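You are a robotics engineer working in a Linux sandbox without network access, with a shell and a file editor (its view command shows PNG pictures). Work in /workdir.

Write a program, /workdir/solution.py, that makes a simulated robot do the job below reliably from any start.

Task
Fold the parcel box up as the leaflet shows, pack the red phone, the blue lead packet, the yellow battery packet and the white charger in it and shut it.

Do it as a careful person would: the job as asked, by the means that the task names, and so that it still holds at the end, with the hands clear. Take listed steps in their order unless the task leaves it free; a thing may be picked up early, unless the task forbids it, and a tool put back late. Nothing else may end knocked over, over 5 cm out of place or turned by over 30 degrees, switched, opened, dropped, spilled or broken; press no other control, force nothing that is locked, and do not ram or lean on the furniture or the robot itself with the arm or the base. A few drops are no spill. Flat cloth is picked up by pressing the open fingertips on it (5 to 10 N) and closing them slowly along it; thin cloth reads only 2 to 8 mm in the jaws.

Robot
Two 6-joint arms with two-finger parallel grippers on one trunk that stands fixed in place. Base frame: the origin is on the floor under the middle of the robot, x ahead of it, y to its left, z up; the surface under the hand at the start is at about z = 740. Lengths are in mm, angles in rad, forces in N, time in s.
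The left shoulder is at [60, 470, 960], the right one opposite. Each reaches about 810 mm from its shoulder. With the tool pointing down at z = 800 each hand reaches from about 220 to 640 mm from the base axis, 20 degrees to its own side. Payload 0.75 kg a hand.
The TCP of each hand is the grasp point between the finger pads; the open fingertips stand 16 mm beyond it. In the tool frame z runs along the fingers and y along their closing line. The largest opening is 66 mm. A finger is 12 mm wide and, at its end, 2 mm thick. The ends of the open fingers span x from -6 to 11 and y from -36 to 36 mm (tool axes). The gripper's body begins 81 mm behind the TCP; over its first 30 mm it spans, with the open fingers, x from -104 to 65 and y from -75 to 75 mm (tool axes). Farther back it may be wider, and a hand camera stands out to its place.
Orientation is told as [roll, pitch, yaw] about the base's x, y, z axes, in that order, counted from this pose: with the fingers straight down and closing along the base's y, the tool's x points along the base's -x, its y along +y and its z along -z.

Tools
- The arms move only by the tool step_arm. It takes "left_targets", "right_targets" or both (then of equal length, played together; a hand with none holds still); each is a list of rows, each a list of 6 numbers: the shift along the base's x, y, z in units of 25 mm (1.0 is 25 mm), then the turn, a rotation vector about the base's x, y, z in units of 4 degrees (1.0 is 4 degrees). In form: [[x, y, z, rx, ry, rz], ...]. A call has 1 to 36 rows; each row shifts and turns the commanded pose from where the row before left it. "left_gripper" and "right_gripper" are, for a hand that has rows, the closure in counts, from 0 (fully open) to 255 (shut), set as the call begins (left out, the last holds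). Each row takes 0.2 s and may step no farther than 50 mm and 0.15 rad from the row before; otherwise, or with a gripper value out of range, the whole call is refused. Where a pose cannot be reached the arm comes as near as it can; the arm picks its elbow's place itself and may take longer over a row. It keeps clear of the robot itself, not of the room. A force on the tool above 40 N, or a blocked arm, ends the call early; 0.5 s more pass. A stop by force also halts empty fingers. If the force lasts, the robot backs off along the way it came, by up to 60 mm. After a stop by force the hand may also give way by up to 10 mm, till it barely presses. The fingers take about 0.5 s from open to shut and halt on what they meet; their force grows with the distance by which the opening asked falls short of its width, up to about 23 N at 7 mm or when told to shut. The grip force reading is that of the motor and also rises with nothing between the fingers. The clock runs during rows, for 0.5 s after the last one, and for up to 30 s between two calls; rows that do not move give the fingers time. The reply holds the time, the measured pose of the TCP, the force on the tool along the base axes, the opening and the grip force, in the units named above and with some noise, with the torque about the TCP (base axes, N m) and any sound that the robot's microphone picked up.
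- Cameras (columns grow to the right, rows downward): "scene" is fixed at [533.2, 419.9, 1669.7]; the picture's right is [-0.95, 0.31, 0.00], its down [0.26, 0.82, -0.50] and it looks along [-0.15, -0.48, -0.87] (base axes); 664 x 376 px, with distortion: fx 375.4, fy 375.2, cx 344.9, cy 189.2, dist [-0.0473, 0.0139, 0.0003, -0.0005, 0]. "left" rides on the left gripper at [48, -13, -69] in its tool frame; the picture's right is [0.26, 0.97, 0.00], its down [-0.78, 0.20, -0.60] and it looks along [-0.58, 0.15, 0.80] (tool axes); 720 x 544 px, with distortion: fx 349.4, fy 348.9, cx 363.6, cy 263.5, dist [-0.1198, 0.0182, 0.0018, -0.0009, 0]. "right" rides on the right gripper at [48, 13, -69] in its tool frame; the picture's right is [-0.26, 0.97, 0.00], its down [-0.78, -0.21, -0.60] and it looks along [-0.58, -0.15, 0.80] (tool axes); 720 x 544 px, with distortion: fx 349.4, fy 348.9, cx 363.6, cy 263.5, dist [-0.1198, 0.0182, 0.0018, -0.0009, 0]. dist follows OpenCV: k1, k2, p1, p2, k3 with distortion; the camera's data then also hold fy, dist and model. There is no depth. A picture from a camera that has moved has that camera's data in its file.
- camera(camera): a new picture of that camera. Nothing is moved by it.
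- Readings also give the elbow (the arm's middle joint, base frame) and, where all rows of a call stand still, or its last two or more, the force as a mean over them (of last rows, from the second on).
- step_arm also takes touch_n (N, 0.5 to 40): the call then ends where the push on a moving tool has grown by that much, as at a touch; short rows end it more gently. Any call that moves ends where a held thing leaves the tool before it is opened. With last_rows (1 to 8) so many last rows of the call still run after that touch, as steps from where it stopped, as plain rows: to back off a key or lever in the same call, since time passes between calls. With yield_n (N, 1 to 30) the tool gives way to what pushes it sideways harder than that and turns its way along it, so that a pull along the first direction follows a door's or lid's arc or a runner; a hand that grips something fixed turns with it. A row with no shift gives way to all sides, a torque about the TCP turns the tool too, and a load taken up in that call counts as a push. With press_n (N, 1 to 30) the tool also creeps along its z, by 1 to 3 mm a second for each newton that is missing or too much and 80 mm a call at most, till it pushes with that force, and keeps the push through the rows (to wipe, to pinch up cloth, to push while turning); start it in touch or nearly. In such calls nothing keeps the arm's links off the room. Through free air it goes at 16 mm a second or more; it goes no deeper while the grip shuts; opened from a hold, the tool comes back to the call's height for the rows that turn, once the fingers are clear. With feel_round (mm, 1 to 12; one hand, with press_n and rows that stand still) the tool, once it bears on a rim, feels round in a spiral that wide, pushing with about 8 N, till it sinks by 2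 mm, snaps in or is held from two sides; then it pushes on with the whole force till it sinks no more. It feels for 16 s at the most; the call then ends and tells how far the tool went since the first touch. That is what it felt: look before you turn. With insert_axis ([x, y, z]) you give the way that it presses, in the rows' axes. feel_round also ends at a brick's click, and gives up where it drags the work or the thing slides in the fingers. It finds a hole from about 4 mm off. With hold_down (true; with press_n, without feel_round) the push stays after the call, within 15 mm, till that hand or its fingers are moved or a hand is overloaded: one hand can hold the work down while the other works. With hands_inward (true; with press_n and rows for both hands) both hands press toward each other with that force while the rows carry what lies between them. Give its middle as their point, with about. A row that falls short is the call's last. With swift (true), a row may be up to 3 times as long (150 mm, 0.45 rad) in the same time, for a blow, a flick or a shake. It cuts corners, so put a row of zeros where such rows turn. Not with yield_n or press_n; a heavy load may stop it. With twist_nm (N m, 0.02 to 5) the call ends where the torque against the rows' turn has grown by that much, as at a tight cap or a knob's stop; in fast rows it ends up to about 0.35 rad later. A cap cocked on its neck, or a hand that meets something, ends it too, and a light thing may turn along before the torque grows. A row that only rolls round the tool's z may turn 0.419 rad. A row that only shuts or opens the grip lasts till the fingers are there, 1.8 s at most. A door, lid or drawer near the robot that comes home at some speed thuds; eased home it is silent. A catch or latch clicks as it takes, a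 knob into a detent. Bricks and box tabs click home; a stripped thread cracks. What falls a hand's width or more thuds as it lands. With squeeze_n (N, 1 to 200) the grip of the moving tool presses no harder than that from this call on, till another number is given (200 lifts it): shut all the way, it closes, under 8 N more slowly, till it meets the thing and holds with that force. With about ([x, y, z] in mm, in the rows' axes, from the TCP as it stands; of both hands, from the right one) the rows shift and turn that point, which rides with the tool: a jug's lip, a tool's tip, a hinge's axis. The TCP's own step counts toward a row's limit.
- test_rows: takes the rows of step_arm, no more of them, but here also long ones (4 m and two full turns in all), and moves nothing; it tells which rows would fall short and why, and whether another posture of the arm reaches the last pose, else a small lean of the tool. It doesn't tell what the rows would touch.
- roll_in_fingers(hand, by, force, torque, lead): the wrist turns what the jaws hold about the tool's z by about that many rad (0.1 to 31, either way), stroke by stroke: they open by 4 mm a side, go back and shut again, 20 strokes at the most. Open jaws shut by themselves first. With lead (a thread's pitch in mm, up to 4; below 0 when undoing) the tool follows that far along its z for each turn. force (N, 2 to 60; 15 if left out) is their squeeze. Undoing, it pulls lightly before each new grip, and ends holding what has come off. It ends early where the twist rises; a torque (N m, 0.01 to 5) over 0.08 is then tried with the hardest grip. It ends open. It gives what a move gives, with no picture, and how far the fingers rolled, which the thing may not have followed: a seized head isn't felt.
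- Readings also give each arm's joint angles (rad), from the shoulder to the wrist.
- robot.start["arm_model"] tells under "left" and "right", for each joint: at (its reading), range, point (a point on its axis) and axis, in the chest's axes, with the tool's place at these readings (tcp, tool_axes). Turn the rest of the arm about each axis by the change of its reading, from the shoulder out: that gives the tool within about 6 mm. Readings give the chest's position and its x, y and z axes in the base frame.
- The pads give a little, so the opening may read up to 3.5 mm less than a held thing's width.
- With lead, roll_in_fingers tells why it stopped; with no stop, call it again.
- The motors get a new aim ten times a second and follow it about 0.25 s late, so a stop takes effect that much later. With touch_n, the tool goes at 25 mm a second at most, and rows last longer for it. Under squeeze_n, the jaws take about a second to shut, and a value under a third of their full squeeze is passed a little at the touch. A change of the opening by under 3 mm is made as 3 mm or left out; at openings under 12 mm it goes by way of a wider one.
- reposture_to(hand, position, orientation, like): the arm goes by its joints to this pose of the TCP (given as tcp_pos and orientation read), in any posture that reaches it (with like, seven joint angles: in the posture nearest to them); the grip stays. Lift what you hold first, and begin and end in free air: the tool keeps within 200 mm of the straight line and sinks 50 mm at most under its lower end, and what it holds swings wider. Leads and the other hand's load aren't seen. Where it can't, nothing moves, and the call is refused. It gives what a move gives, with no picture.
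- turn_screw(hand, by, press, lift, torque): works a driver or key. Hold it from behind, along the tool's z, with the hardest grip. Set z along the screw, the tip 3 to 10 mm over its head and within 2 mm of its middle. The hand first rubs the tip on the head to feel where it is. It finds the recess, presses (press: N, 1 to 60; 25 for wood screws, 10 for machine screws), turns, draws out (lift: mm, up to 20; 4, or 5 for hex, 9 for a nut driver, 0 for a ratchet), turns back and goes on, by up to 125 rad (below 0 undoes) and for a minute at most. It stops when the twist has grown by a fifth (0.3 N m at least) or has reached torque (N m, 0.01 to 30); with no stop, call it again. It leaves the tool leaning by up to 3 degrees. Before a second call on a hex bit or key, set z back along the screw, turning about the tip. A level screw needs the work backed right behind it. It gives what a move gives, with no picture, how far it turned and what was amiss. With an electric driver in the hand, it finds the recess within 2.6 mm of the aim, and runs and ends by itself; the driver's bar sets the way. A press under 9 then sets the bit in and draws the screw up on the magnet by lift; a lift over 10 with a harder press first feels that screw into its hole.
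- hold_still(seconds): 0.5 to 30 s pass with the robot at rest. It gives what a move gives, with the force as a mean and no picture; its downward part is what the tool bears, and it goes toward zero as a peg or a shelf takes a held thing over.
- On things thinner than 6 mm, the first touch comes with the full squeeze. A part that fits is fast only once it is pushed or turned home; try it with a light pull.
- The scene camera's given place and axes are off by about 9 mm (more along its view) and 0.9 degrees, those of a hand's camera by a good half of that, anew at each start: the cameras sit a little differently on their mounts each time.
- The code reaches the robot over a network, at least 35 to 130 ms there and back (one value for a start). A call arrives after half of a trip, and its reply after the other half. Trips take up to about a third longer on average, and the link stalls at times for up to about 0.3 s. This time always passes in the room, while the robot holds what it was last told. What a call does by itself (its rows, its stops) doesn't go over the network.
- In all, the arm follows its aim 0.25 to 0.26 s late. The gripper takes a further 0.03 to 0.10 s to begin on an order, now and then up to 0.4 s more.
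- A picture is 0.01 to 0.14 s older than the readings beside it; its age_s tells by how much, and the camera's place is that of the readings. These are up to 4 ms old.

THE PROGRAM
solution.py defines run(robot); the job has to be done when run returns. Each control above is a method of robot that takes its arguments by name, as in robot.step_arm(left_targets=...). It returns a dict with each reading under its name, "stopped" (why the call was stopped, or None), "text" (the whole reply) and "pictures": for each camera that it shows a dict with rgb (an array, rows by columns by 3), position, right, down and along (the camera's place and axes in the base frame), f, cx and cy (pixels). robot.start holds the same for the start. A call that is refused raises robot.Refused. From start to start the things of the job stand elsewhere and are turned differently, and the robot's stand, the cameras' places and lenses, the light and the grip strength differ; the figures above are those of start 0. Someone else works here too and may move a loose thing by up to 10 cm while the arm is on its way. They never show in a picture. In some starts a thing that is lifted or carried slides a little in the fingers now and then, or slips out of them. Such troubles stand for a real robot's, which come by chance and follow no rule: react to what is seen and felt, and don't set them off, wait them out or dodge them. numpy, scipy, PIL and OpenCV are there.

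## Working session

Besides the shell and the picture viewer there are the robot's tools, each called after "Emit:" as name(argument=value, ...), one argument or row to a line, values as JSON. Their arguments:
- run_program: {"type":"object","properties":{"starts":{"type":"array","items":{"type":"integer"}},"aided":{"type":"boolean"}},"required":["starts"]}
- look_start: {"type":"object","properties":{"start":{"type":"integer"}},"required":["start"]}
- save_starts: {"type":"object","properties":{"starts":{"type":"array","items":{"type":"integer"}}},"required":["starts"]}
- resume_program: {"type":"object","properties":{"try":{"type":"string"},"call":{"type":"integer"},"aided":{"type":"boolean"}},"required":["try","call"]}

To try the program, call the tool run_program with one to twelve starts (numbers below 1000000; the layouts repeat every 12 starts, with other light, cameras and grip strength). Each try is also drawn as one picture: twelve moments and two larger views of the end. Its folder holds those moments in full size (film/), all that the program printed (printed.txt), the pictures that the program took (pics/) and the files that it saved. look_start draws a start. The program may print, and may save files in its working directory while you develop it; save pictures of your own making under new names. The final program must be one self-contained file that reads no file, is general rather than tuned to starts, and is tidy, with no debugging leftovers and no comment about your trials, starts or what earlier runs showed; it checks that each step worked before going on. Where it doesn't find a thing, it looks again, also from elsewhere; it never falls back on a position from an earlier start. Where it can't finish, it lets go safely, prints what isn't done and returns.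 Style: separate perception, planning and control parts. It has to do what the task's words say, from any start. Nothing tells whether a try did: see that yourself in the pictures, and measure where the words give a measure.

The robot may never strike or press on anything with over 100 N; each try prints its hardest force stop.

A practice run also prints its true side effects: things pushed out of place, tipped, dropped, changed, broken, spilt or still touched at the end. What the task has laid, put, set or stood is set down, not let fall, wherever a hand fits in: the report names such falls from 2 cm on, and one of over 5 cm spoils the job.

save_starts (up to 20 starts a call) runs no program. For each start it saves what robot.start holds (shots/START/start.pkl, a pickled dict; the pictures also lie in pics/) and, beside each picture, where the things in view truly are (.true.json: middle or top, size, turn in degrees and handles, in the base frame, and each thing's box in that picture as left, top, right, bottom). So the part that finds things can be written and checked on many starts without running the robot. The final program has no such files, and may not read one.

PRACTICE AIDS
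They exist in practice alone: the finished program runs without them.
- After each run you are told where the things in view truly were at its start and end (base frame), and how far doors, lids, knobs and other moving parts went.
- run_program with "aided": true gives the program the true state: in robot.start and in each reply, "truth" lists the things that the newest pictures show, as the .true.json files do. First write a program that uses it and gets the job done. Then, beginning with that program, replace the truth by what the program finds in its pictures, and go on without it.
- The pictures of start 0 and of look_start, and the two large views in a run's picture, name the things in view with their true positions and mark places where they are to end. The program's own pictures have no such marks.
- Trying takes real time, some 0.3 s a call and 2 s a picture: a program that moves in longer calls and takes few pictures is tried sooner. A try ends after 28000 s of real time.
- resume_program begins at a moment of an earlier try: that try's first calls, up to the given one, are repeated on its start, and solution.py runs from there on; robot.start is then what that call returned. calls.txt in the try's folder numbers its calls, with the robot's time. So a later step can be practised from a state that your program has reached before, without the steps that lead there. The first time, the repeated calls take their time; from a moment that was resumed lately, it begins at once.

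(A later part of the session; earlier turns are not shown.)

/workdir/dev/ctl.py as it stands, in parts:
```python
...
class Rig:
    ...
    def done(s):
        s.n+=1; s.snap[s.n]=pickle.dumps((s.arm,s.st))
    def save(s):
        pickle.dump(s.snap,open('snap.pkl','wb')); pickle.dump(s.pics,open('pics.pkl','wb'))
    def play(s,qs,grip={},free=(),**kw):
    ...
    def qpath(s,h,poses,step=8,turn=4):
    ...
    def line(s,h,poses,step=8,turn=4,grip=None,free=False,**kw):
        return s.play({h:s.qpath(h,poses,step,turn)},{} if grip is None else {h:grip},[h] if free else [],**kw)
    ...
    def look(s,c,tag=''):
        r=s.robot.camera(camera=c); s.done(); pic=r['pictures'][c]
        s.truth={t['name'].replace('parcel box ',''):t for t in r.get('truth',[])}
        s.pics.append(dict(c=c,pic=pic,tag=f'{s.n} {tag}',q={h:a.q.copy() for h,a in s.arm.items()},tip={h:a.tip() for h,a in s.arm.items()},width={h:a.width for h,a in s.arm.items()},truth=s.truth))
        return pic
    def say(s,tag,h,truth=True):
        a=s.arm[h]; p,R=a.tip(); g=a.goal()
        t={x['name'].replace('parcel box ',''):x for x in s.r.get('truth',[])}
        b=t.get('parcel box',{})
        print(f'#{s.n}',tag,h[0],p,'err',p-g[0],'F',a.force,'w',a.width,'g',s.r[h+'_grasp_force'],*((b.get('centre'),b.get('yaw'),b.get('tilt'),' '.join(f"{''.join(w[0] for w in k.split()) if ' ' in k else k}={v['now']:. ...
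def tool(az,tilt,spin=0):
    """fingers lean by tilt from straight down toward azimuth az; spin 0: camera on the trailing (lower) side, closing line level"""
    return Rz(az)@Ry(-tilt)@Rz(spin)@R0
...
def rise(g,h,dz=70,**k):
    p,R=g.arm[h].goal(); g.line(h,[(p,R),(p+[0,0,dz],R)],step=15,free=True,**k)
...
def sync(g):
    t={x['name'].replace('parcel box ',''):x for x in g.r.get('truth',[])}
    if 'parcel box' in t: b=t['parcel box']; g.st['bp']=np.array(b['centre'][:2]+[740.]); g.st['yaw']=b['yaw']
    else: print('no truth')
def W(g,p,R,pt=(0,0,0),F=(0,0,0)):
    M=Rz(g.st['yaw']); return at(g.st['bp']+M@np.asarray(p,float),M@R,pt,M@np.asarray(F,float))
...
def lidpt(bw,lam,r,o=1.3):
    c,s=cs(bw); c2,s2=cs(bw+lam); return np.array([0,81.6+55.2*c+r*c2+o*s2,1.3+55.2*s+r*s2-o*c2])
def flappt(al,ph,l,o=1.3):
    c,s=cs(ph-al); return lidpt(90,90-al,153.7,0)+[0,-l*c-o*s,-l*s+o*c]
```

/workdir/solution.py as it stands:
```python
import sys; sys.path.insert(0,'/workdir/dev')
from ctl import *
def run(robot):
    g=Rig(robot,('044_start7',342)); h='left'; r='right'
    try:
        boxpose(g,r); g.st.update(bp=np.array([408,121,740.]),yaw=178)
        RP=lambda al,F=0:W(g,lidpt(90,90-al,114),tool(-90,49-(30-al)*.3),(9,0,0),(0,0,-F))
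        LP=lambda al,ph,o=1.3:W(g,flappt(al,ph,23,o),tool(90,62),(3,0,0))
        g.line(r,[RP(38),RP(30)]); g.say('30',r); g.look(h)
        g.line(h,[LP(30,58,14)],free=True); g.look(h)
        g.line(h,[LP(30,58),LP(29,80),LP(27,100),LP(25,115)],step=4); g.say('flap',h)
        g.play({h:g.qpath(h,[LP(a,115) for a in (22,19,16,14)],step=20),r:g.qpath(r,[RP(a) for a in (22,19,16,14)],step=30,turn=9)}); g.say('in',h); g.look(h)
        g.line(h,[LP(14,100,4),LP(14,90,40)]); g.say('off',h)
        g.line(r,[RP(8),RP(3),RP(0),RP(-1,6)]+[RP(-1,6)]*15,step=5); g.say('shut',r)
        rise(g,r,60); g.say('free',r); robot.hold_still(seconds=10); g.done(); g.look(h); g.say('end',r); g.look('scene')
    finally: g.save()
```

```bash
cd /workdir; cat dev/kin.py dev/cam.py dev/clear.py dev/dry.py dev/sheet.py dev/flatfit.py; ls w; tail -30 runs/044_start7/printed.txt; cat runs/044_start7/solution.py
```

```text
import numpy as np
from scipy.spatial.transform import Rotation as Rot
R0=np.diag([-1.,1,-1])
SIDE={'left':-1.,'right':1.}
SH={'left':np.array([60,470,960.]),'right':np.array([60,-470,960.])}
LO=np.array([-3.054,-1.815,0.035,-3.054,-1.8326,-3.054]); HI=np.array([3.054,1.2217,3.1067,3.054,2.199,3.054])
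def rx(a): c,s=np.cos(a),np.sin(a); return np.array([[1,0,0],[0,c,-s],[0,s,c]])
def ry(a): c,s=np.cos(a),np.sin(a); return np.array([[c,0,s],[0,1,0],[-s,0,c]])
def rz(a): c,s=np.cos(a),np.sin(a); return np.array([[c,-s,0],[s,c,0],[0,0,1]])
Rx=lambda a:rx(np.radians(a)); Ry=lambda a:ry(np.radians(a)); Rz=lambda a:rz(np.radians(a))
def rv(R): return Rot.from_matrix(R).as_rotvec()
def rm(v): return Rot.from_rotvec(v).as_matrix()
def fk(h,q,full=False):
    s=SIDE[h]; p=SH[h].copy(); pts=[];axs=[]
    R=np.eye(3)
    for a,ax,off in zip(q,'zyyzyz',([0,0,0],[59.5,0,300],[0,0,200],[0,0,100],[0,0,104.8],[0,0,95])):
        pts.append(p); 
        if ax=='z': axs.append(s*R[:,2]); R=R@rz(s*a)
        else: axs.append(R[:,1]); R=R@ry(a)
        p=p+R@np.array(off,float)
    if full: return p,R,np.array(pts),np.array(axs)
    return p,R
def jac(h,q):
    p,R,pts,axs=fk(h,q,True)
    return np.vstack([np.cross(axs,p-pts).T,axs.T])
def ik(h,p,R,near=None):
    s=SIDE[h]; w=p-199.8*R[:,2]-SH[h]
    a0=np.arctan2(w[1],w[0]); r=np.hypot(w[0],w[1]); L1=np.hypot(59.5,300); b=np.arctan2(59.5,300); d=np.hypot(r,w[2])
    c=(d*d-L1*L1-9e4)/(2*L1*300)
    if abs(c)>1: return None
    e=np.arccos(c)
    q1=np.arctan2(r,w[2])-np.arctan2(300*np.sin(e),L1+300*np.cos(e))-b
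    q2=e+b
    M=(rz(a0)@ry(q1+q2)).T@R
    q4=np.arccos(np.clip(M[2,2],-1,1)); a3=np.arctan2(M[1,2],M[0,2]); a5=np.arctan2(M[2,1],-M[2,0])
    q=np.array([s*a0,q1,q2,s*a3,q4,s*a5])
    if near is not None:
        wr=lambda a:(a+np.pi)%(2*np.pi)-np.pi
        o=q.copy(); o[3]=wr(q[3]+np.pi); o[4]=-q[4]; o[5]=wr(q[5]+np.pi)
        if np.abs(o-near)[3:].sum()<np.abs(q-near)[3:].sum(): q=o
    return q
def pose(r,h):
    return np.array(r[h+'_tcp_pos']), Rot.from_euler('xyz',r[h+'_orientation']).as_matrix()@R0
def qread(r,h): return np.array(r[h+'_joint angles'])[[0,1,3,4,5,6]]
def ok(q,m=0.05): return q is not None and np.all(q>LO+m) and np.all(q<HI-m)
import numpy as np, cv2
from kin import *
def camT(pic):
    R=np.array([pic['right'],pic['down'],pic['along']],float).T
    u,_,vt=np.linalg.svd(R)
    return np.array(pic['position'],float),u@vt
def proj(pic,P,pos=None,R=None):
    if pos is None: pos,R=camT(pic)
    X=(np.asarray(P,float)-pos)@R
    z=np.maximum(X[...,2],1e-3); x=X[...,0]/z; y=X[...,1]/z
    k1,k2,p1,p2,k3=pic['dist']; r2=np.minimum(x*x+y*y,4.0); d=1+r2*(k1+r2*(k2+r2*k3))
    u=(x*d+2*p1*x*y+p2*(r2+2*x*x))*pic['f']+pic['cx']; v=(y*d+p1*(r2+2*y*y)+2*p2*x*y)*pic['fy']+pic['cy']
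    return np.stack([u,v],-1),X[...,2]
def rays(pic,uv):
    K=np.array([[pic['f'],0,pic['cx']],[0,pic['fy'],pic['cy']],[0,0,1]])
    n=cv2.undistortPointsIter(np.asarray(uv,float).reshape(-1,1,2),K,np.array(pic['dist'],float),None,None,(3,30,1e-6)).reshape(-1,2)
    return np.c_[n,np.ones(len(n))]
def rectify(pic,pos,R,xs,ys,z=743,bp=np.zeros(3),bR=np.eye(3)):
    X,Y=np.meshgrid(xs,ys); P=np.stack([X,Y,np.full_like(X,z)],-1)@bR.T+bp
    uv,d=proj(pic,P,pos,R); uv[d<10]=-1
    return cv2.remap(pic['rgb'],uv[...,0].astype('f4'),uv[...,1].astype('f4'),cv2.INTER_LINEAR)
import numpy as np
from kin import *
from scipy.spatial import cKDTree
def boxpts(lo,hi,step=8):
    g=[np.linspace(a,b,max(2,int(np.ceil((b-a)/step))+1)) for a,b in zip(lo,hi)]
    P=np.stack(np.meshgrid(*g,indexing='ij'),-1).reshape(-1,3)
    return P[(np.isclose(P,lo)|np.isclose(P,hi)).any(1)]
def handpts(w):
    P=[boxpts((-30,-75,-122),(30,75,-88)),boxpts((-105,-21,-148),(-30,21,-100)),boxpts((30,-28,-107),(62,28,-85)),boxpts((-30,-30,-216),(30,30,-122))]
    for t in np.linspace(0,88,23):
        k=min(t,75)/75
        for s in (-1,1):
            q=boxpts((-3-25*k,w/2+t*.07,-t),(9+24*k,w/2+2+30*k,-t),6); q[:,1]*=s; P.append(q)
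    return np.vstack(P)
def armpts(h,q,w):
    p,R,pts,_=fk(h,q,True); H=handpts(w)@R.T+p+16*R[:,2]
    return H,np.linspace(pts[2],pts[4],25)
def gap(ql,qr,wl,wr):
    (Hl,Fl),(Hr,Fr)=armpts('left',ql,wl),armpts('right',qr,wr); d=lambda A,B:cKDTree(A).query(B)[0].min()
    return min(d(Hl,Hr),d(Hl,Fr)-35,d(Fl,Hr)-35,d(Fl,Fr)-70)
def room(h,q,w):
    H,F=armpts(h,q,w); p,R=fk(h,q); body=((H-p)@R[:,2])<-20
    return np.maximum(H[:,0]-195,H[:,2]-833).min(),H[body,2].min()-740
"""dry run of solution.py against a perfect kinematic robot: reach and clearance only"""
import sys,pickle,runpy,os; sys.path.insert(0,'/workdir/dev')
import numpy as np, ctl
from kin import *
def play(s,qs,grip={},free=(),**kw):
    n=max(len(v) for v in qs.values()); qs={h:list(v)+[v[-1]]*(n-len(v)) for h,v in qs.items()}
    Q={h:[q[:6]+a.off for q in qs[h]] if h in qs else [a.qd+a.off]*n for h,a in s.arm.items()}; ws={h:max(a.width,66*(1-grip[h]/255) if h in grip else 0) for h,a in s.arm.items()}
    ks=sorted({*range(0,n,3),n-1}); gp=min(ctl.clear.gap(Q['left'][k],Q['right'][k],ws['left'],ws['right']) for k in ks); r=np.min([ctl.clear.room(h,Q[h][k],ws[h]) for h in qs for k in ks],0)
    s.n+=(n+35)//36
    if gp<12 or r[0]<8 or r[1]<0: print(f'  !{s.n} {s.__dict__.get("tag","")} gap {gp:.0f} deck {r[0]:.0f} table {r[1]:.0f}')
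    for h in qs: a=s.arm[h]; a.qd=a.q=qs[h][-1][:6]; a.F=qs[h][-1][6:]
    for h in grip: s.arm[h].width=66*(1-grip[h]/255)
    s.r={'stopped':None,'truth':[]}; return s.r
ctl.Rig.play=play; ctl.Rig.say=lambda s,tag,*a:s.__dict__.update(tag='after '+tag); ctl.Rig.save=lambda s:0; ctl.Rig.look=lambda s,*a:0
ctl.sync=lambda g:g.st.update({} if len(sys.argv)<2 or 'dry' in g.st else dict(dry=1,bp=np.array([float(sys.argv[1]),float(sys.argv[2]),740]),yaw=float(sys.argv[3]))); ctl.boxpose=lambda g,c=0:ctl.sync(g)
class R: start=pickle.load(open('/workdir/shots/7/start.pkl','rb'))
runpy.run_path('/workdir/solution.py')['run'](R); print('dry ok')
import sys,pickle,cv2,numpy as np,glob
run=sorted(glob.glob('/workdir/runs/%s*'%sys.argv[1]))[-1] if sys.argv[1]!='last' else sorted(glob.glob('/workdir/runs/*'))[-1]
P=pickle.load(open(run+'/pics.pkl','rb')); cols=int(sys.argv[2]) if len(sys.argv)>2 else 3
if len(sys.argv)>3: P=[P[int(i)] for i in sys.argv[3].split(',')] if ',' in sys.argv[3] else P[slice(*[int(x) if x else None for x in sys.argv[3].split(':')])]
W=1440//cols; H=W*544//720; ims=[]
for e in P:
    im=e['pic']['rgb'][:,:,::-1]
    if e['c']!='scene': im=im[::-1,::-1]
    k=min(W/im.shape[1],H/im.shape[0]); im=cv2.resize(im,None,fx=k,fy=k,interpolation=cv2.INTER_AREA); o=np.zeros((H,W,3),'u1'); o[:im.shape[0],:im.shape[1]]=im[:H,:W]
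    cv2.putText(o,e['c'][0]+e['tag'],(3,15),0,.55,(0,255,255),1,cv2.LINE_AA); ims.append(o)
while len(ims)%cols: ims.append(np.zeros((H,W,3),'u1'))
cv2.imwrite('/workdir/w/a.png',np.vstack([np.hstack(ims[i:i+cols]) for i in range(0,len(ims),cols)]))
import numpy as np, cv2
from cam import *
from scipy.ndimage import map_coordinates, gaussian_filter1d
TH=2.6
HALF=[(0,-196.2),(39,-196.2),(41,-199),(69,-199),(71,-196.2),(96.7,-196.2),(96.7,-137),None,(105,-137.5),(144,-137.5),(154.7,-118),(154.7,-78.3),(156.6,-78.3),(156.6,78.3),(154.7,78.3),(154.7,118),(144,137.5),(105,137.5),None,(98,143),(108,144.5),(117,150.5),(126.5,161),(136.5,177.5),(145.5,197),(145.5,266.5),(98,283.5),None,(94,291),(82,339),(0,339)]
def segs(half=None):
    half=half or HALF
    S=[(a,b) for a,b in zip(half[:-1],half[1:]) if a and b]
    return np.array(S+[((-b[0],b[1]),(-a[0],a[1])) for a,b in S],float)
LINES=[((103.9,-84),(103.9,-134)),((103.9,84),(103.9,134)),((41,-76.2),(69,-76.2))]
CREASE=[((101.5,-70),(101.5,70)),((0,-81.7),(30,-81.7)),((0,81.6),(95,81.6)),((0,136.8),(90,136.8)),((0,290.5),(85,290.5)),((98,150),(98,280)),((110,78.3),(150,78.3)),((110,-78.3),(150,-78.3))]
def mirror(Ls): return np.array(list(Ls)+[((-b[0],b[1]),(-a[0],a[1])) for a,b in Ls],float)
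def sample(S,step=5):
    P=[];T=[];I=[]
    for i,(a,b) in enumerate(S):
        L=np.linalg.norm(b-a); n=int(L/step)
        if L<4: continue
        n=max(n,1)
        for t in (np.arange(n)+.5)/n: P.append(a+(b-a)*t); T.append((b-a)/L); I.append(i)
    return np.array(P),np.array(T),np.array(I)
def feats(pic):
    im=cv2.GaussianBlur(pic['rgb'].astype('f4'),(0,0),0.8)
    s=im.sum(2)+10
    c=(im[...,0]-im[...,2])/s
    dark=cv2.morphologyEx((s<190).astype('u1'),cv2.MORPH_OPEN,np.ones((11,11)))
    bad=cv2.dilate(dark,np.ones((7,7)))
    return c,np.log(s),bad
def fit(pic,pos,R,F,ranges=(30,20,12,8,5,4),lines=True):
    c,lg,bad=F; H,W=c.shape
    P,T,I=sample(segs()); N=np.c_[T[:,1],-T[:,0]]
    PL,TL,IL=sample(mirror(LINES)); PC,TC,IC=sample(mirror(CREASE),8)
    for rg in ranges:
        z=np.where(((pos[:2]-P)*N).sum(1)>0,0,TH)
        P3=np.r_[np.c_[P,z],np.c_[PL,np.full(len(PL),TH*.5)],np.c_[PC,np.full(len(PC),TH)]]; T3=np.c_[np.r_[T,TL,TC],np.zeros(len(P3))]
        kind=np.r_[np.zeros(len(P)),np.ones(len(PL)),np.full(len(PC),2)]; ids=np.r_[I,IL+100,IC+200]
        uv,d=proj(pic,P3,pos,R); t=proj(pic,P3+T3*.5,pos,R)[0]-uv; t/=np.linalg.norm(t,axis=1)[:,None]+1e-9
        n=np.c_[t[:,1],-t[:,0]]; o=proj(pic,P3+np.c_[T3[:,1],-T3[:,0],T3[:,2]]*.5,pos,R)[0]-uv; sc=(o*n).sum(1)*2; n*=np.sign(sc)[:,None]; sc=np.abs(sc)
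        okk=(d>30)&(uv[:,0]>3)&(uv[:,0]<W-4)&(uv[:,1]>3)&(uv[:,1]<H-4)
        if rg>8: okk&=kind<2
        s=np.arange(-rg-3,rg+4)
        pts=uv[:,None]+s[None,:,None]*n[:,None]
        g=lambda im:sum(map_coordinates(im,[pts[...,1]+k*t[:,None,1],pts[...,0]+k*t[:,None,0]],order=1,mode='nearest') for k in(-2,0,2))/3
        pc=g(c); pl=g(lg); pb=g(bad.astype('f4'))>0
        e=-gaussian_filter1d(pc,1.0,axis=1,order=1)/0.012
        e1=gaussian_filter1d(pl,1.5,axis=1,order=2)/0.02; e2=gaussian_filter1d(pl,2.5,axis=1,order=2)/0.002
        e=np.where(kind[:,None]==0,e,np.where(kind[:,None]==1,e1,e2)); e[pb]=0; e[:,:3]=0; e[:,-3:]=0
        k=np.argmax(e*np.exp(-.5*(s/rg)**2),1); k=np.clip(k,1,len(s)-2); ii=np.arange(len(k))
        a,b,cc=e[ii,k-1],e[ii,k],e[ii,k+1]
        off=s[k]+np.clip(.5*(a-cc)/np.minimum(a-2*b+cc,-1e-6),-1,1)
        okk&=(b>1)&~pb[:,len(s)//2]
        tgt=uv+off[:,None]*n
        for it in range(4):
            f=lambda x:((proj(pic,P3[okk],pos+x[:3],rm(x[3:])@R)[0]-tgt[okk])*n[okk]).sum(1)
            r0=f(np.zeros(6)); J=np.array([(f(np.eye(6)[j]*h)-r0)/h for j,h in enumerate([.01]*3+[1e-4]*3)]).T
            w=1/(1+(r0/(rg*.2))**2)*np.where(kind[okk]==2,.3,1)
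            Hh=J.T@(J*w[:,None]); x=-np.linalg.solve(Hh+np.diag([1e-2]*3+[1e3]*3),J.T@(w*r0))
            pos=pos+x[:3]; R=rm(x[3:])@R
    return pos,R,dict(res=-r0/sc[okk],px=r0,ids=ids[okk],sc=sc[okk],uv=uv[okk],tgt=tgt[okk],cov=np.linalg.inv(Hh+1e-6*np.eye(6)))
a.png
b.png
fits.pkl
mosaic.png
ov.py
t1.py
t2.py
t3.py
#327 flap r [ 407.5 -168.3  792.2] err [ 3.2  7.1 10.1] F [-3.6 -2.2 12.6] w 22.8 g 0.1 [406.0, 97.0, 741.0] 179.0 0 iw=100 lbe=88 llw=100 ls=89 lf=104 rlw=100 rs=89 wt=79
#328 flap rest r [ 403.1 -233.8  855.8] err [-0.1 -0.2  0.7] F [ 6.5  3.4 -4.1] w 23.7 g 0.2 [406.0, 97.0, 742.0] 179.0 0 iw=100 lbe=88 llw=100 ls=89 lf=58 rlw=100 rs=89 wt=79
#331 free l [406.4 224.6 871.3] err [-1.9 -1.4  1.3] F [ 6.  -2.  -4.3] w 30.0 g 0.1 [406.0, 96.0, 741.0] 179.0 0 fw=90 iw=100 lbe=88 llw=100 ls=89 lid=4 lf=58 rlw=100 rs=89 wt=79
#336 under r [ 401.4 -172.9  785.4] err [ 0.1 -0.9  0.4] F [-5.7 -3.3  4.3] w 39.6 g 0.0 [407.0, 109.0, 741.0] 179.0 0 bw=8 fw=90 iw=100 lbe=88 llw=100 ls=89 lid=6 lf=58 rlw=100 rs=89 wt=79
#337 (45, 15) r [402.9 -91.1 888.4] err [ 0.2 -0.3  0.6] F [-1.5 -1.7 -4. ] w 39.6 g 0.1 [408.0, 121.0, 741.0] 178.0 0 bw=39 fw=90 iw=100 lbe=88 llw=100 ls=89 lid=14 lf=58 rlw=100 rs=89 wt=79
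#338 (90, 20) r [406.4  56.6 920.9] err [ 1.1 -1.5  0.8] F [-6.2 -7.4  2.3] w 39.6 g 0.1 [408.0, 121.0, 741.0] 178.0 0 bw=79 fw=90 iw=100 lbe=89 llw=100 lid=22 lf=58 rbe=89 rlw=100 rs=89 wt=79
#339 (90, 40) r [407.9  96.5 900.9] err [ 1.9 -0.8  3. ] F [-7.7 -8.5  2.8] w 39.6 g 0.0 [408.0, 121.0, 741.0] 178.0 0 bw=90 fw=90 iw=100 lbe=90 llw=100 ls=89 lid=26 lf=58 rbe=90 rlw=100 wt=79
#340 (90, 58) r [408.3 123.8 873.6] err [ 1.8 -0.5  5.9] F [ -7.7 -10.5   1.9] w 39.6 g 0.1 [408.0, 121.0, 741.0] 178.0 0 bw=90 fw=90 iw=100 lbe=90 llw=100 ls=89 lid=46 lf=58 rbe=90 rlw=99 wt=79
import sys; sys.path.insert(0,'/workdir/dev')
from ctl import *
def run(robot):
    g=Rig(robot,('043_start7',322)); h='left'; r='right'
    try:
        boxpose(g,r); g.arm[r].bias=np.array([-3.,-4,0]); p,R=g.arm[r].goal(); g.line(r,[(p+[0,-110,50],R)],step=20)
        flapsweep(g,r); p,R=g.arm[r].goal(); g.line(r,[(p+[0,-50,60],R)],step=20)
        Q=lambda y,z:W(g,[8,y,z],tool(90,33),(3,0,0)); g.line(h,[Q(164,5.6),Q(157,38),Q(137,64),Q(100,120)],step=10); g.go(h,*W(g,[0,-130,130],tool(90,60))[:2],grip=count(30)); g.say('free',h); g.look(h)
        R=lambda l:tool(-90,l); g.go(r,*W(g,[0,340,130],R(68))[:2],grip=count(40)); g.line(r,[W(g,[0,320,45],R(68))],step=15,free=True); g.look(r)
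        g.line(r,[W(g,[0,268,45],R(68))],step=10); g.say('under',r)
        for ps in (((15,8),(30,12),(45,15)),((60,17),(75,18),(90,20)),((90,30),(90,40)),((90,50),(90,58))):
            g.line(r,[W(g,lidpt(b,l,128),R(68 if b<90 else 68-(l-20)*.5),(-3 if b<60 else 3,0,0)) for b,l in ps],step=10); g.say(f'{ps[-1]}',r)
        g.look(h); g.look('scene')
    finally: g.save()
```

```bash
cd /workdir; sed -i 's/lidpt(90,90-al,114),tool(-90,49-(30-al)\*.3)/lidpt(90,90-al,114-(30-al)*.45),tool(-90,49+(30-al)*.05)/' solution.py; python3 dev/dry.py 408 121 178
```

```text
Traceback (most recent call last):
  File "/workdir/dev/dry.py", line 17, in <module>
    runpy.run_path('/workdir/solution.py')['run'](R); print('dry ok')
    ~~~~~~~~~~~~~~~~~~~~~~~~~~~~~~~~~~~~~~~~~~~~~^^^
  File "/workdir/solution.py", line 15, in run
    rise(g,r,60); g.say('free',r); robot.hold_still(seconds=10); g.done(); g.look(h); g.say('end',r); g.look('scene')
                                   ^^^^^^^^^^^^^^^^
AttributeError: type object 'R' has no attribute 'hold_still'
```

Emit:
run_program(
  starts=[],
)

```text
refused: 1 to 12 whole numbers below 1000000
```

Emit:
resume_program(
  try="044_start7",
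  call=342,
  aided=true,
)

```text
start 7: the program ran to its end; ended at 831 s after 14 calls; force stops 0; side effects: px box lid is still touched; picture: runs/045_start7/film.png
truly, at the start (base frame, mm): parcel box middle [374.0, -13.0, 741.0], turned -173.0 degrees; red phone middle [289.0, 369.0, 748.0], turned -99.0 degrees; parcel box inside top [375.0, -14.0, 743.0], turned -173.0 degrees; blue lead packet middle [414.0, 263.0, 750.0], turned 144.0 degrees; yellow battery packet middle [570.0, 366.0, 748.0], turned 21.0 degrees; white charger middle [302.0, 276.0, 752.0], turned 53.0 degrees; parcel box right side middle [246.0, -28.0, 741.0], turned to 0.0 degrees (shut 90.0, open 0.0); parcel box right front ear middle [233.0, 79.0, 741.0], turned to -0.0 degrees (shut 90.0, open 0.0); parcel box front wall middle [361.0, 96.0, 741.0], turned to -0.0 degrees (shut 90.0, open 0.0); parcel box wall top middle [358.0, 127.0, 741.0], turned to -0.0 degrees (shut 90.0, open 0.0); parcel box right back ear middle [259.0, -135.0, 741.0], turned to 0.0 degrees (shut 90.0, open 0.0); parcel box inner wall middle [354.0, 157.0, 741.0], turned to -0.0 degrees (shut 90.0, open 0.0); parcel box back wall middle [387.0, -121.0, 741.0], turned to -0.0 degrees (shut 90.0, open 0.0); parcel box left side middle [503.0, 3.0, 741.0], turned to 0.0 degrees (shut 90.0, open 0.0); parcel box left front ear middle [490.0, 110.0, 741.0], turned to -0.0 degrees (shut 90.0, open 0.0); parcel box right lid wing middle [283.0, -242.0, 741.0], turned to 0.0 degrees (shut 90.0, open 0.0)
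truly, at the end (base frame, mm): parcel box middle [418.0, 121.0, 741.0], turned 178.0 degrees; parcel box lid middle [417.0, 98.0, 838.0], turned to 63.4 degrees (shut 90.0, open 0.0); parcel box lid flap middle [419.0, 182.0, 891.0], turned to 1.2 degrees (shut 90.0, open 0.0); parcel box wall top middle [420.0, 200.0, 797.0], turned to 78.7 degrees (shut 90.0, open 0.0); parcel box front wall middle [420.0, 203.0, 769.0], turned to 89.6 degrees (shut 90.0, open 0.0); parcel box inner wall middle [420.0, 196.0, 771.0], turned to 100.4 degrees (shut 90.0, open 0.0); parcel box right lid wing middle [324.0, 115.0, 822.0], turned to 98.5 degrees (shut 90.0, open 0.0); parcel box left lid wing middle [511.0, 110.0, 822.0], turned to 98.9 degrees (shut 90.0, open 0.0); parcel box back wall middle [415.0, 37.0, 769.0], turned to 83.7 degrees (shut 90.0, open 0.0); parcel box right side middle [316.0, 124.0, 769.0], turned to 89.4 degrees (shut 90.0, open 0.0); parcel box left side middle [519.0, 118.0, 769.0], turned to 89.4 degrees (shut 90.0, open 0.0); parcel box right back ear middle [343.0, 45.0, 769.0], turned to 89.2 degrees (shut 90.0, open 0.0); parcel box left back ear middle [488.0, 40.0, 769.0], turned to 89.2 degrees (shut 90.0, open 0.0); box leaflet middle [733.0, 10.0, 873.0], turned -96.0 degrees
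truly, parts that move: parcel box right side turns from 90 (shut) to 0 (open) degrees: 0 at the start, 0 to 89.4 on the way, 89.4 at the end; parcel box right front ear turns from 90 (shut) to 0 (open) degrees: -0 at the start, -0 to -0 on the way, -0 at the end; parcel box front wall turns from 90 (shut) to 0 (open) degrees: -0 at the start, -0 to 89.6 on the way, 89.6 at the end; parcel box wall top turns from 90 (shut) to 0 (open) degrees: -0 at the start, -0 to 78.9 on the way, 78.7 at the end; parcel box right back ear turns from 90 (shut) to 0 (open) degrees: 0 at the start, 0 to 90 on the way, 89.2 at the end; parcel box inner wall turns from 90 (shut) to 0 (open) degrees: -0 at the start, -0 to 100.4 on the way, 100.4 at the end; parcel box back wall turns from 90 (shut) to 0 (open) degrees: -0 at the start, -0.1 to 90.5 on the way, 83.7 at the end; parcel box left side turns from 90 (shut) to 0 (open) degrees: 0 at the start, 0 to 89.4 on the way, 89.4 at the end
no truth
#344 30 r [411.2 143.8 868.7] err [2.4 0.5 7.3] F [ -8.9 -11.8   2.3] w 39.6 g 0.0 None None None bw=90 iw=100 llw=100 lid=48 lf=58 rlw=99 rs=89
#348 flap l [410.6 179.9 840.8] err [ 0.6  1.4 -0.3] F [-5.2  4.6  4.2] w 30.0 g 0.2 [418.0, 144.0, 741.0] 177.0 0 bw=86 fw=90 iw=100 lbe=89 llw=100 ls=89 lid=52 lf=124 rlw=99 rs=89 wt=79
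#349 in l [409.5 184.4 810.3] err [-0.7  0.4 -3.2] F [-4.5  3.2  1.7] w 30.0 g 0.3 [417.0, 142.0, 741.0] 177.0 0 bw=85 fw=90 iw=100 lbe=89 llw=100 ls=89 lid=68 lf=127 rlw=99 rs=89 wt=79
#351 off l [410.3 229.9 823.5] err [-1.6 -1.5 -0.2] F [ 5.9 -0.8 -6. ] w 30.0 g 0.0 None None None bw=85 fw=90 iw=100 lbe=89 llw=100 ls=89 lid=70 lf=64 rbe=89 rlw=99 rs=89 wt=79
#352 shut r [411.1 142.8 801.2] err [ 2.2 -2.4 -1.8] F [-1.5 -1.5  8.4] w 39.6 g 0.1 None None None bw=88 fw=90 iw=100 lbe=90 llw=99 ls=89 lid=93 lf=-46 rbe=90 rlw=98 rs=89 wt=79
#353 free r [410.  144.5 861.1] err [ 1.1 -0.7 -1.9] F [-2.6 -0.9 -5. ] w 39.6 g 0.1 None None None bw=87 fw=90 iw=100 lbe=89 llw=99 ls=89 lid=81 rbe=89 rlw=98 rs=89 wt=79
#355 end r [410.  144.5 861.1] err [ 1.1 -0.7 -1.9] F [-2.6 -0.9 -5. ] w 39.6 g 0.1 None None None bw=87 fw=90 iw=100 lbe=89 llw=99 ls=89 lid=81 rbe=89 rlw=98 rs=89 wt=79
```

```bash
cd /workdir; python3 dev/sheet.py last 3; cat runs/045_start7/printed.txt | cut -c1-250 | tail -15
```

```text
no truth
#344 30 r [411.2 143.8 868.7] err [2.4 0.5 7.3] F [ -8.9 -11.8   2.3] w 39.6 g 0.0 None None None bw=90 iw=100 llw=100 lid=48 lf=58 rlw=99 rs=89
#348 flap l [410.6 179.9 840.8] err [ 0.6  1.4 -0.3] F [-5.2  4.6  4.2] w 30.0 g 0.2 [418.0, 144.0, 741.0] 177.0 0 bw=86 fw=90 iw=100 lbe=89 llw=100 ls=89 lid=52 lf=124 rlw=99 rs=89 wt=79
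#349 in l [409.5 184.4 810.3] err [-0.7  0.4 -3.2] F [-4.5  3.2  1.7] w 30.0 g 0.3 [417.0, 142.0, 741.0] 177.0 0 bw=85 fw=90 iw=100 lbe=89 llw=100 ls=89 lid=68 lf=127 rlw=99 rs=89 wt=79
#351 off l [410.3 229.9 823.5] err [-1.6 -1.5 -0.2] F [ 5.9 -0.8 -6. ] w 30.0 g 0.0 None None None bw=85 fw=90 iw=100 lbe=89 llw=100 ls=89 lid=70 lf=64 rbe=89 rlw=99 rs=89 wt=79
#352 shut r [411.1 142.8 801.2] err [ 2.2 -2.4 -1.8] F [-1.5 -1.5  8.4] w 39.6 g 0.1 None None None bw=88 fw=90 iw=100 lbe=90 llw=99 ls=89 lid=93 lf=-46 rbe=90 rlw=98 rs=89 wt=79
#353 free r [410.  144.5 861.1] err [ 1.1 -0.7 -1.9] F [-2.6 -0.9 -5. ] w 39.6 g 0.1 None None None bw=87 fw=90 iw=100 lbe=89 llw=99 ls=89 lid=81 rbe=89 rlw=98 rs=89 wt=79
#355 end r [410.  144.5 861.1] err [ 1.1 -0.7 -1.9] F [-2.6 -0.9 -5. ] w 39.6 g 0.1 None None None bw=87 fw=90 iw=100 lbe=89 llw=99 ls=89 lid=81 rbe=89 rlw=98 rs=89 wt=79
```

View /workdir/w/a.png

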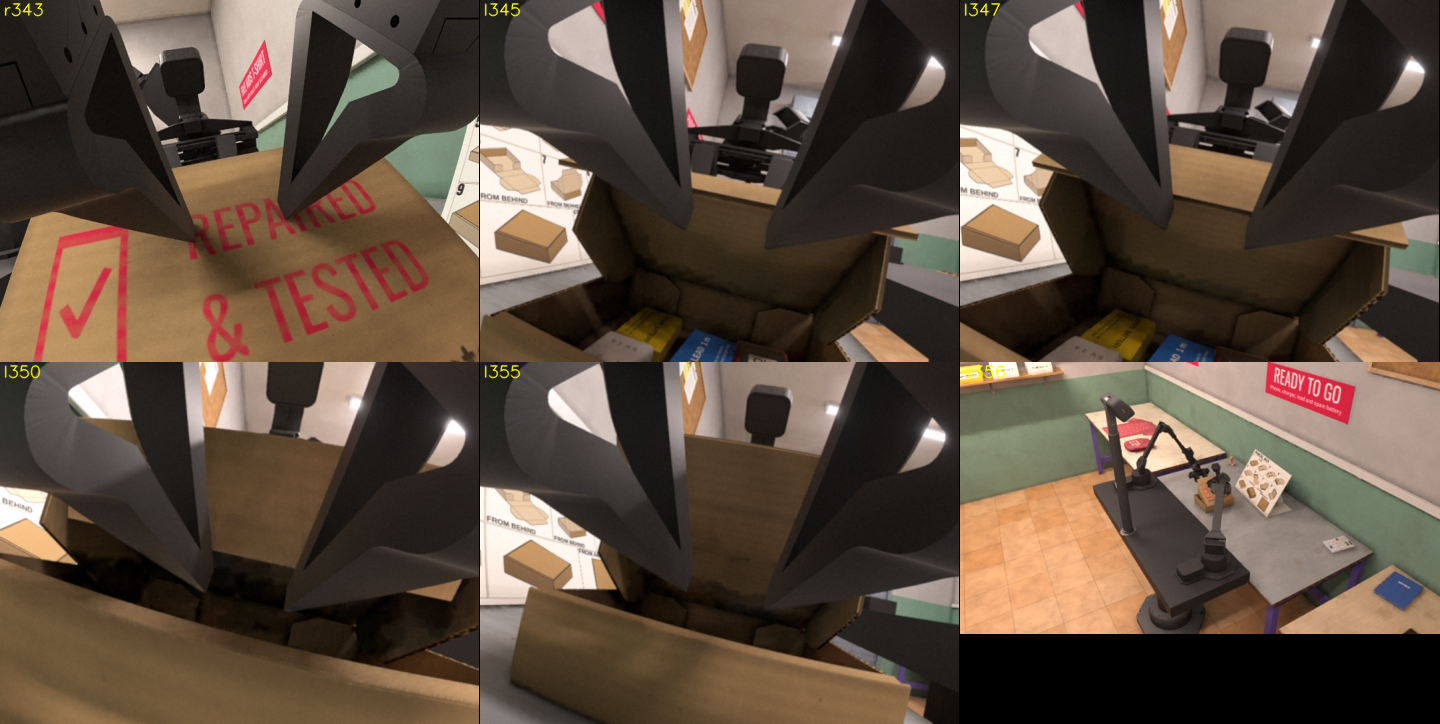

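View /workdir/runs/045_start7/film.png

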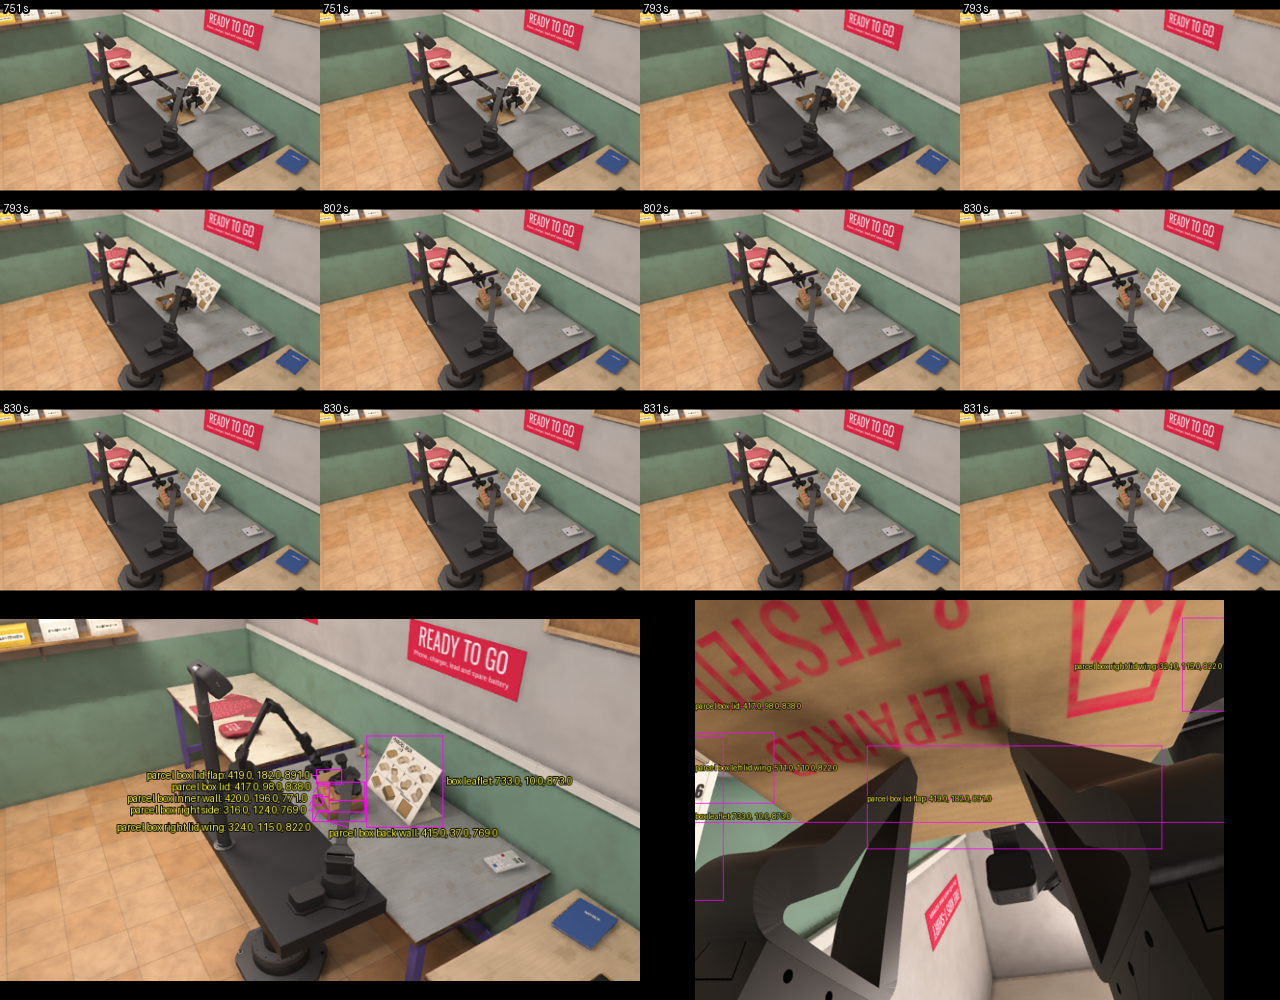

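```bash
cd /workdir; ls -la --time-style=full-iso runs/045_start7 runs/045_start7/pics | head -60; cat runs/045_start7/calls.txt | tail -16 | cut -c1-200
```

```text
runs/045_start7:
total 9196
drwxr-xr-x  4 agent agent    4096 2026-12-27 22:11:50.112128506 +0000 .
drwxr-xr-x 46 agent agent    4096 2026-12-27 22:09:14.892135477 +0000 ..
-rw-r--r--  1 agent agent    7243 1970-01-01 00:00:00.000000000 +0000 calls.txt
drwxr-xr-x  2 agent agent    4096 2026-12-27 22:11:50.108128507 +0000 film
-rw-r--r--  1 agent agent 1076458 1970-01-01 00:00:00.000000000 +0000 film.png
drwxr-xr-x  2 agent agent    4096 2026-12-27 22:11:06.162527892 +0000 pics
-rw-r--r--  1 agent agent 6647749 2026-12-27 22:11:06.176130479 +0000 pics.pkl
-rw-r--r--  1 agent agent    1228 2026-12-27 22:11:05.584130506 +0000 printed.txt
-rw-r--r--  1 agent agent 1658160 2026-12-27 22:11:06.174495518 +0000 snap.pkl
-rw-r--r--  1 agent agent    1045 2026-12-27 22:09:14.898789433 +0000 solution.py

runs/045_start7/pics:
total 3280
drwxr-xr-x 2 agent agent   4096 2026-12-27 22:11:06.162527892 +0000 .
drwxr-xr-x 4 agent agent   4096 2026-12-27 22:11:50.112128506 +0000 ..
-rw-r--r-- 1 agent agent    278 1970-01-01 00:00:00.000000000 +0000 418_scene.json
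-rw-r--r-- 1 agent agent 358699 1970-01-01 00:00:00.000000000 +0000 418_scene.png
-rw-r--r-- 1 agent agent    270 1970-01-01 00:00:00.000000000 +0000 419_right.json
-rw-r--r-- 1 agent agent 560966 1970-01-01 00:00:00.000000000 +0000 419_right.png
-rw-r--r-- 1 agent agent    271 1970-01-01 00:00:00.000000000 +0000 421_left.json
-rw-r--r-- 1 agent agent 518450 1970-01-01 00:00:00.000000000 +0000 421_left.png
-rw-r--r-- 1 agent agent    272 1970-01-01 00:00:00.000000000 +0000 423_left.json
-rw-r--r-- 1 agent agent 516238 1970-01-01 00:00:00.000000000 +0000 423_left.png
-rw-r--r-- 1 agent agent    273 1970-01-01 00:00:00.000000000 +0000 426_left.json
-rw-r--r-- 1 agent agent 494072 1970-01-01 00:00:00.000000000 +0000 426_left.png
-rw-r--r-- 1 agent agent    273 1970-01-01 00:00:00.000000000 +0000 431_left.json
-rw-r--r-- 1 agent agent 503049 1970-01-01 00:00:00.000000000 +0000 431_left.png
-rw-r--r-- 1 agent agent    278 1970-01-01 00:00:00.000000000 +0000 432_scene.json
-rw-r--r-- 1 agent agent 358380 1970-01-01 00:00:00.000000000 +0000 432_scene.png
341 801.5 s camera
342 801.6 s camera
343 801.7 s camera
344 803.5 s step_arm
345 803.5 s camera
346 805.0 s step_arm
347 805.1 s camera
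348 808.3 s step_arm
349 809.8 s step_arm
350 809.8 s camera
351 812.2 s step_arm
352 817.9 s step_arm
353 819.8 s step_arm
354 830.3 s hold_still
355 830.4 s camera
356 830.5 s camera
```

```bash
cd /workdir
sed -i 's/^class R: start=/class R:\n    hold_still=staticmethod(lambda **k:0)\n    start=/' dev/dry.py
cat > solution.py <<'E'
import sys; sys.path.insert(0,'/workdir/dev')
from ctl import *
def run(robot):
    g=Rig(robot,('044_start7',342)); h='left'; r='right'
    try:
        g.st.update(bp=np.array([408,121,740.]),yaw=178)
        RP=lambda al,F=0:W(g,lidpt(90,90-al,104),tool(-90,52),(9,0,0),(0,0,-F))
        LP=lambda al,ph,l=25,o=1.3:W(g,flappt(al,ph,l,o),tool(90,62),(-3,0,0))
        LQ=lambda y,z:W(g,[0,y,z],tool(90,62),(-3,0,0))
        g.line(h,[LQ(-110,50),LQ(-92,40)],free=True,step=15); g.line(h,[LQ(-82,40)]); g.say('block',h)
        for al in (40,34,28):
            g.line(r,[RP(al)]); g.say(f'{al}',r)
        g.look(h); sync(g)
        g.line(h,[LQ(-125,45),LQ(-125,105),LP(28,58,25,14)],free=True,step=14); g.look(h)
        g.line(h,[LP(28,58),LP(28,80),LP(28,100),LP(28,112)],step=4); g.say('flap',h); g.say('',r,False)
        g.play({h:g.qpath(h,[LP(24,112,28),LP(20,112,31),LQ(-66,72)],step=20),r:g.qpath(r,[RP(a) for a in (24,20,17)],step=30,turn=9)}); g.say('in',h); g.say('',r,False)
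        g.play({h:g.qpath(h,[LQ(-68,72),LQ(-70,72)],step=20),r:g.qpath(r,[RP(a) for a in (13,9)],step=30,turn=9)}); g.say('in',h); g.say('',r,False); g.look(h)
        g.line(h,[LQ(-90,76),LQ(-140,95)]); g.say('off',h)
        g.line(r,[RP(3),RP(0),RP(-1,6)]+[RP(-1,6)]*15,step=5); g.say('shut',r)
        rise(g,r,90); g.say('free',r); robot.hold_still(seconds=10); g.done(); g.look(h); g.say('end',r); g.look('scene')
    finally: g.save()
E
python3 dev/dry.py 408 121 178
```

```text
dry ok
```

Emit:
resume_program(
  try="044_start7",
  call=342,
  aided=true,
)

```text
start 7: the program ran to its end; ended at 838 s after 18 calls; force stops 0; side effects: px box flap is still touched; picture: runs/046_start7/film.png
truly, at the start (base frame, mm): parcel box middle [374.0, -13.0, 741.0], turned -173.0 degrees; red phone middle [289.0, 369.0, 748.0], turned -99.0 degrees; parcel box inside top [375.0, -14.0, 743.0], turned -173.0 degrees; blue lead packet middle [414.0, 263.0, 750.0], turned 144.0 degrees; yellow battery packet middle [570.0, 366.0, 748.0], turned 21.0 degrees; white charger middle [302.0, 276.0, 752.0], turned 53.0 degrees; parcel box right side middle [246.0, -28.0, 741.0], turned to 0.0 degrees (shut 90.0, open 0.0); parcel box right front ear middle [233.0, 79.0, 741.0], turned to -0.0 degrees (shut 90.0, open 0.0); parcel box front wall middle [361.0, 96.0, 741.0], turned to -0.0 degrees (shut 90.0, open 0.0); parcel box wall top middle [358.0, 127.0, 741.0], turned to -0.0 degrees (shut 90.0, open 0.0); parcel box right back ear middle [259.0, -135.0, 741.0], turned to 0.0 degrees (shut 90.0, open 0.0); parcel box inner wall middle [354.0, 157.0, 741.0], turned to -0.0 degrees (shut 90.0, open 0.0); parcel box back wall middle [387.0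, -121.0, 741.0], turned to -0.0 degrees (shut 90.0, open 0.0); parcel box left side middle [503.0, 3.0, 741.0], turned to 0.0 degrees (shut 90.0, open 0.0); parcel box left front ear middle [490.0, 110.0, 741.0], turned to -0.0 degrees (shut 90.0, open 0.0); parcel box right lid wing middle [283.0, -242.0, 741.0], turned to 0.0 degrees (shut 90.0, open 0.0)
truly, at the end (base frame, mm): parcel box middle [408.0, 100.0, 741.0], turned 177.0 degrees; parcel box lid flap middle [410.0, 151.0, 892.0], turned to 43.3 degrees (shut 90.0, open 0.0); parcel box lid middle [406.0, 70.0, 845.0], turned to 58.2 degrees (shut 90.0, open 0.0); parcel box wall top middle [411.0, 178.0, 797.0], turned to 78.6 degrees (shut 90.0, open 0.0); parcel box front wall middle [411.0, 182.0, 769.0], turned to 89.6 degrees (shut 90.0, open 0.0); parcel box inner wall middle [411.0, 174.0, 771.0], turned to 100.5 degrees (shut 90.0, open 0.0); parcel box left lid wing middle [501.0, 82.0, 831.0], turned to 99.4 degrees (shut 90.0, open 0.0); parcel box right lid wing middle [314.0, 90.0, 831.0], turned to 99.1 degrees (shut 90.0, open 0.0); parcel box left side middle [510.0, 95.0, 769.0], turned to 89.0 degrees (shut 90.0, open 0.0); parcel box right side middle [306.0, 104.0, 769.0], turned to 89.0 degrees (shut 90.0, open 0.0); parcel box back wall middle [404.0, 15.0, 769.0], turned to 82.1 degrees (shut 90.0, open 0.0); parcel box left back ear middle [477.0, 18.0, 769.0], turned to 89.0 degrees (shut 90.0, open 0.0); parcel box right back ear middle [332.0, 24.0, 769.0], turned to 89.0 degrees (shut 90.0, open 0.0); box leaflet middle [733.0, 10.0, 873.0], turned -96.0 degrees
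truly, parts that move: parcel box right side turns from 90 (shut) to 0 (open) degrees: 0 at the start, 0 to 89.1 on the way, 89 at the end; parcel box right front ear turns from 90 (shut) to 0 (open) degrees: -0 at the start, -0 to -0 on the way, -0 at the end; parcel box front wall turns from 90 (shut) to 0 (open) degrees: -0 at the start, -0 to 89.6 on the way, 89.6 at the end; parcel box wall top turns from 90 (shut) to 0 (open) degrees: -0 at the start, -0 to 78.8 on the way, 78.6 at the end; parcel box right back ear turns from 90 (shut) to 0 (open) degrees: 0 at the start, 0 to 90 on the way, 89 at the end; parcel box inner wall turns from 90 (shut) to 0 (open) degrees: -0 at the start, -0 to 100.5 on the way, 100.5 at the end; parcel box back wall turns from 90 (shut) to 0 (open) degrees: -0 at the start, -0 to 90.5 on the way, 82.1 at the end; parcel box left side turns from 90 (shut) to 0 (open) degrees: 0 at the start, 0 to 89 on the way, 89 at the end
#344 block l [411.9 206.1 775.6] err [ 1.   1.7 -1.8] F [-5.2  4.7  3.3] w 30.0 g 0.0 [408.0, 117.0, 741.0] 178.0 0 bw=90 fw=90 iw=100 lbe=90 llw=100 ls=89 lid=48 lf=58 rlw=99 rs=89 wt=79
#345 40 r [408.7 123.4 870.3] err [ 0.6 -0.3 -1.1] F [ 9.2 10.5 -1.5] w 39.6 g 0.2 [408.0, 116.0, 741.0] 178.0 0 bw=90 fw=90 iw=100 lbe=90 llw=100 ls=89 lid=49 lf=58 rlw=99 rs=89 wt=79
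#346 34 r [410.9 129.3 866.6] err [ 2.6 -1.1  3.8] F [ -8.4 -11.3   3.5] w 39.6 g 0.2 [408.0, 116.0, 741.0] 178.0 0 bw=90 fw=90 iw=100 lbe=90 llw=100 ls=89 lid=53 lf=58 rlw=99 rs=89 wt=79
#347 28 r [411. 135. 858.] err [ 2.5 -1.1  4.4] F [ -7.4 -10.4   3.4] w 39.6 g 0.1 [408.0, 116.0, 741.0] 178.0 0 bw=90 fw=90 iw=100 lbe=90 llw=100 ls=89 lid=58 lf=58 rlw=99 rs=89 wt=79
#351 flap l [410.8 176.1 840. ] err [ 0.8  0.7 -1.2] F [-5.3  3.8  5.6] w 30.0 g 0.1 [408.0, 104.0, 741.0] 177.0 0 bw=85 fw=90 iw=100 llw=100 ls=89 lid=70 lf=83 rlw=99 rs=89 wt=79
#351  r [410.1 136.8 857.3] err [1.6 0.7 3.7] F [-4.7 -6.   3.1] w 39.6 g 0.0
#352 in l [412.4 182.6 811.3] err [ 2.  -0.7  1.9] F [-7.   1.7  7.6] w 30.2 g 1.1 [408.0, 100.0, 741.0] 177.0 0 bw=86 fw=90 iw=100 llw=100 ls=89 lid=78 lf=78 rlw=99 rs=89 wt=79
#352  r [409.7 139.4 838.6] err [0.9 0.4 3.3] F [-6.1 -8.2  2.3] w 39.6 g 0.1
#353 in l [411.3 186.6 808.9] err [ 0.8 -0.8 -0.5] F [ 3.5  0.2 -0.3] w 30.0 g 0.0 [408.0, 100.0, 741.0] 177.0 0 bw=88 fw=90 iw=100 llw=100 ls=89 lid=80 lf=67 rlw=99 rs=89 wt=79
#353  r [411.  143.3 826.6] err [2.1 0.8 5.4] F [ -7.4 -10.4   4.4] w 39.6 g 0.1
#355 off l [411.4 255.1 833.7] err [-1.5 -2.2  1.3] F [ 6.4 -1.3 -5.6] w 30.0 g 0.0 [408.0, 100.0, 741.0] 177.0 0 bw=89 fw=90 iw=100 llw=100 lid=80 lf=58 rlw=99 rs=89 wt=79
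#356 shut r [410.3 144.3 807.6] err [1.3 0.4 4.5] F [ 0.  -1.8  9.4] w 39.6 g 0.0 [408.0, 100.0, 741.0] 177.0 0 bw=90 fw=90 iw=100 llw=99 lid=87 lf=24 rlw=99 rs=89 wt=79
#357 free r [407.5 145.2 891.7] err [-1.5  1.3 -1.3] F [-2.3 -2.  -5.6] w 39.6 g 0.0 [408.0, 100.0, 741.0] 177.0 0 bw=83 fw=90 iw=100 llw=99 lid=61 lf=43 rlw=99 rs=89 wt=79
#359 end r [407.5 145.2 891.7] err [-1.5  1.3 -1.3] F [-2.3 -2.  -5.6] w 39.6 g 0.0 [408.0, 100.0, 741.0] 177.0 0 bw=83 fw=90 iw=100 llw=99 lid=61 lf=43 rlw=99 rs=89 wt=79
```

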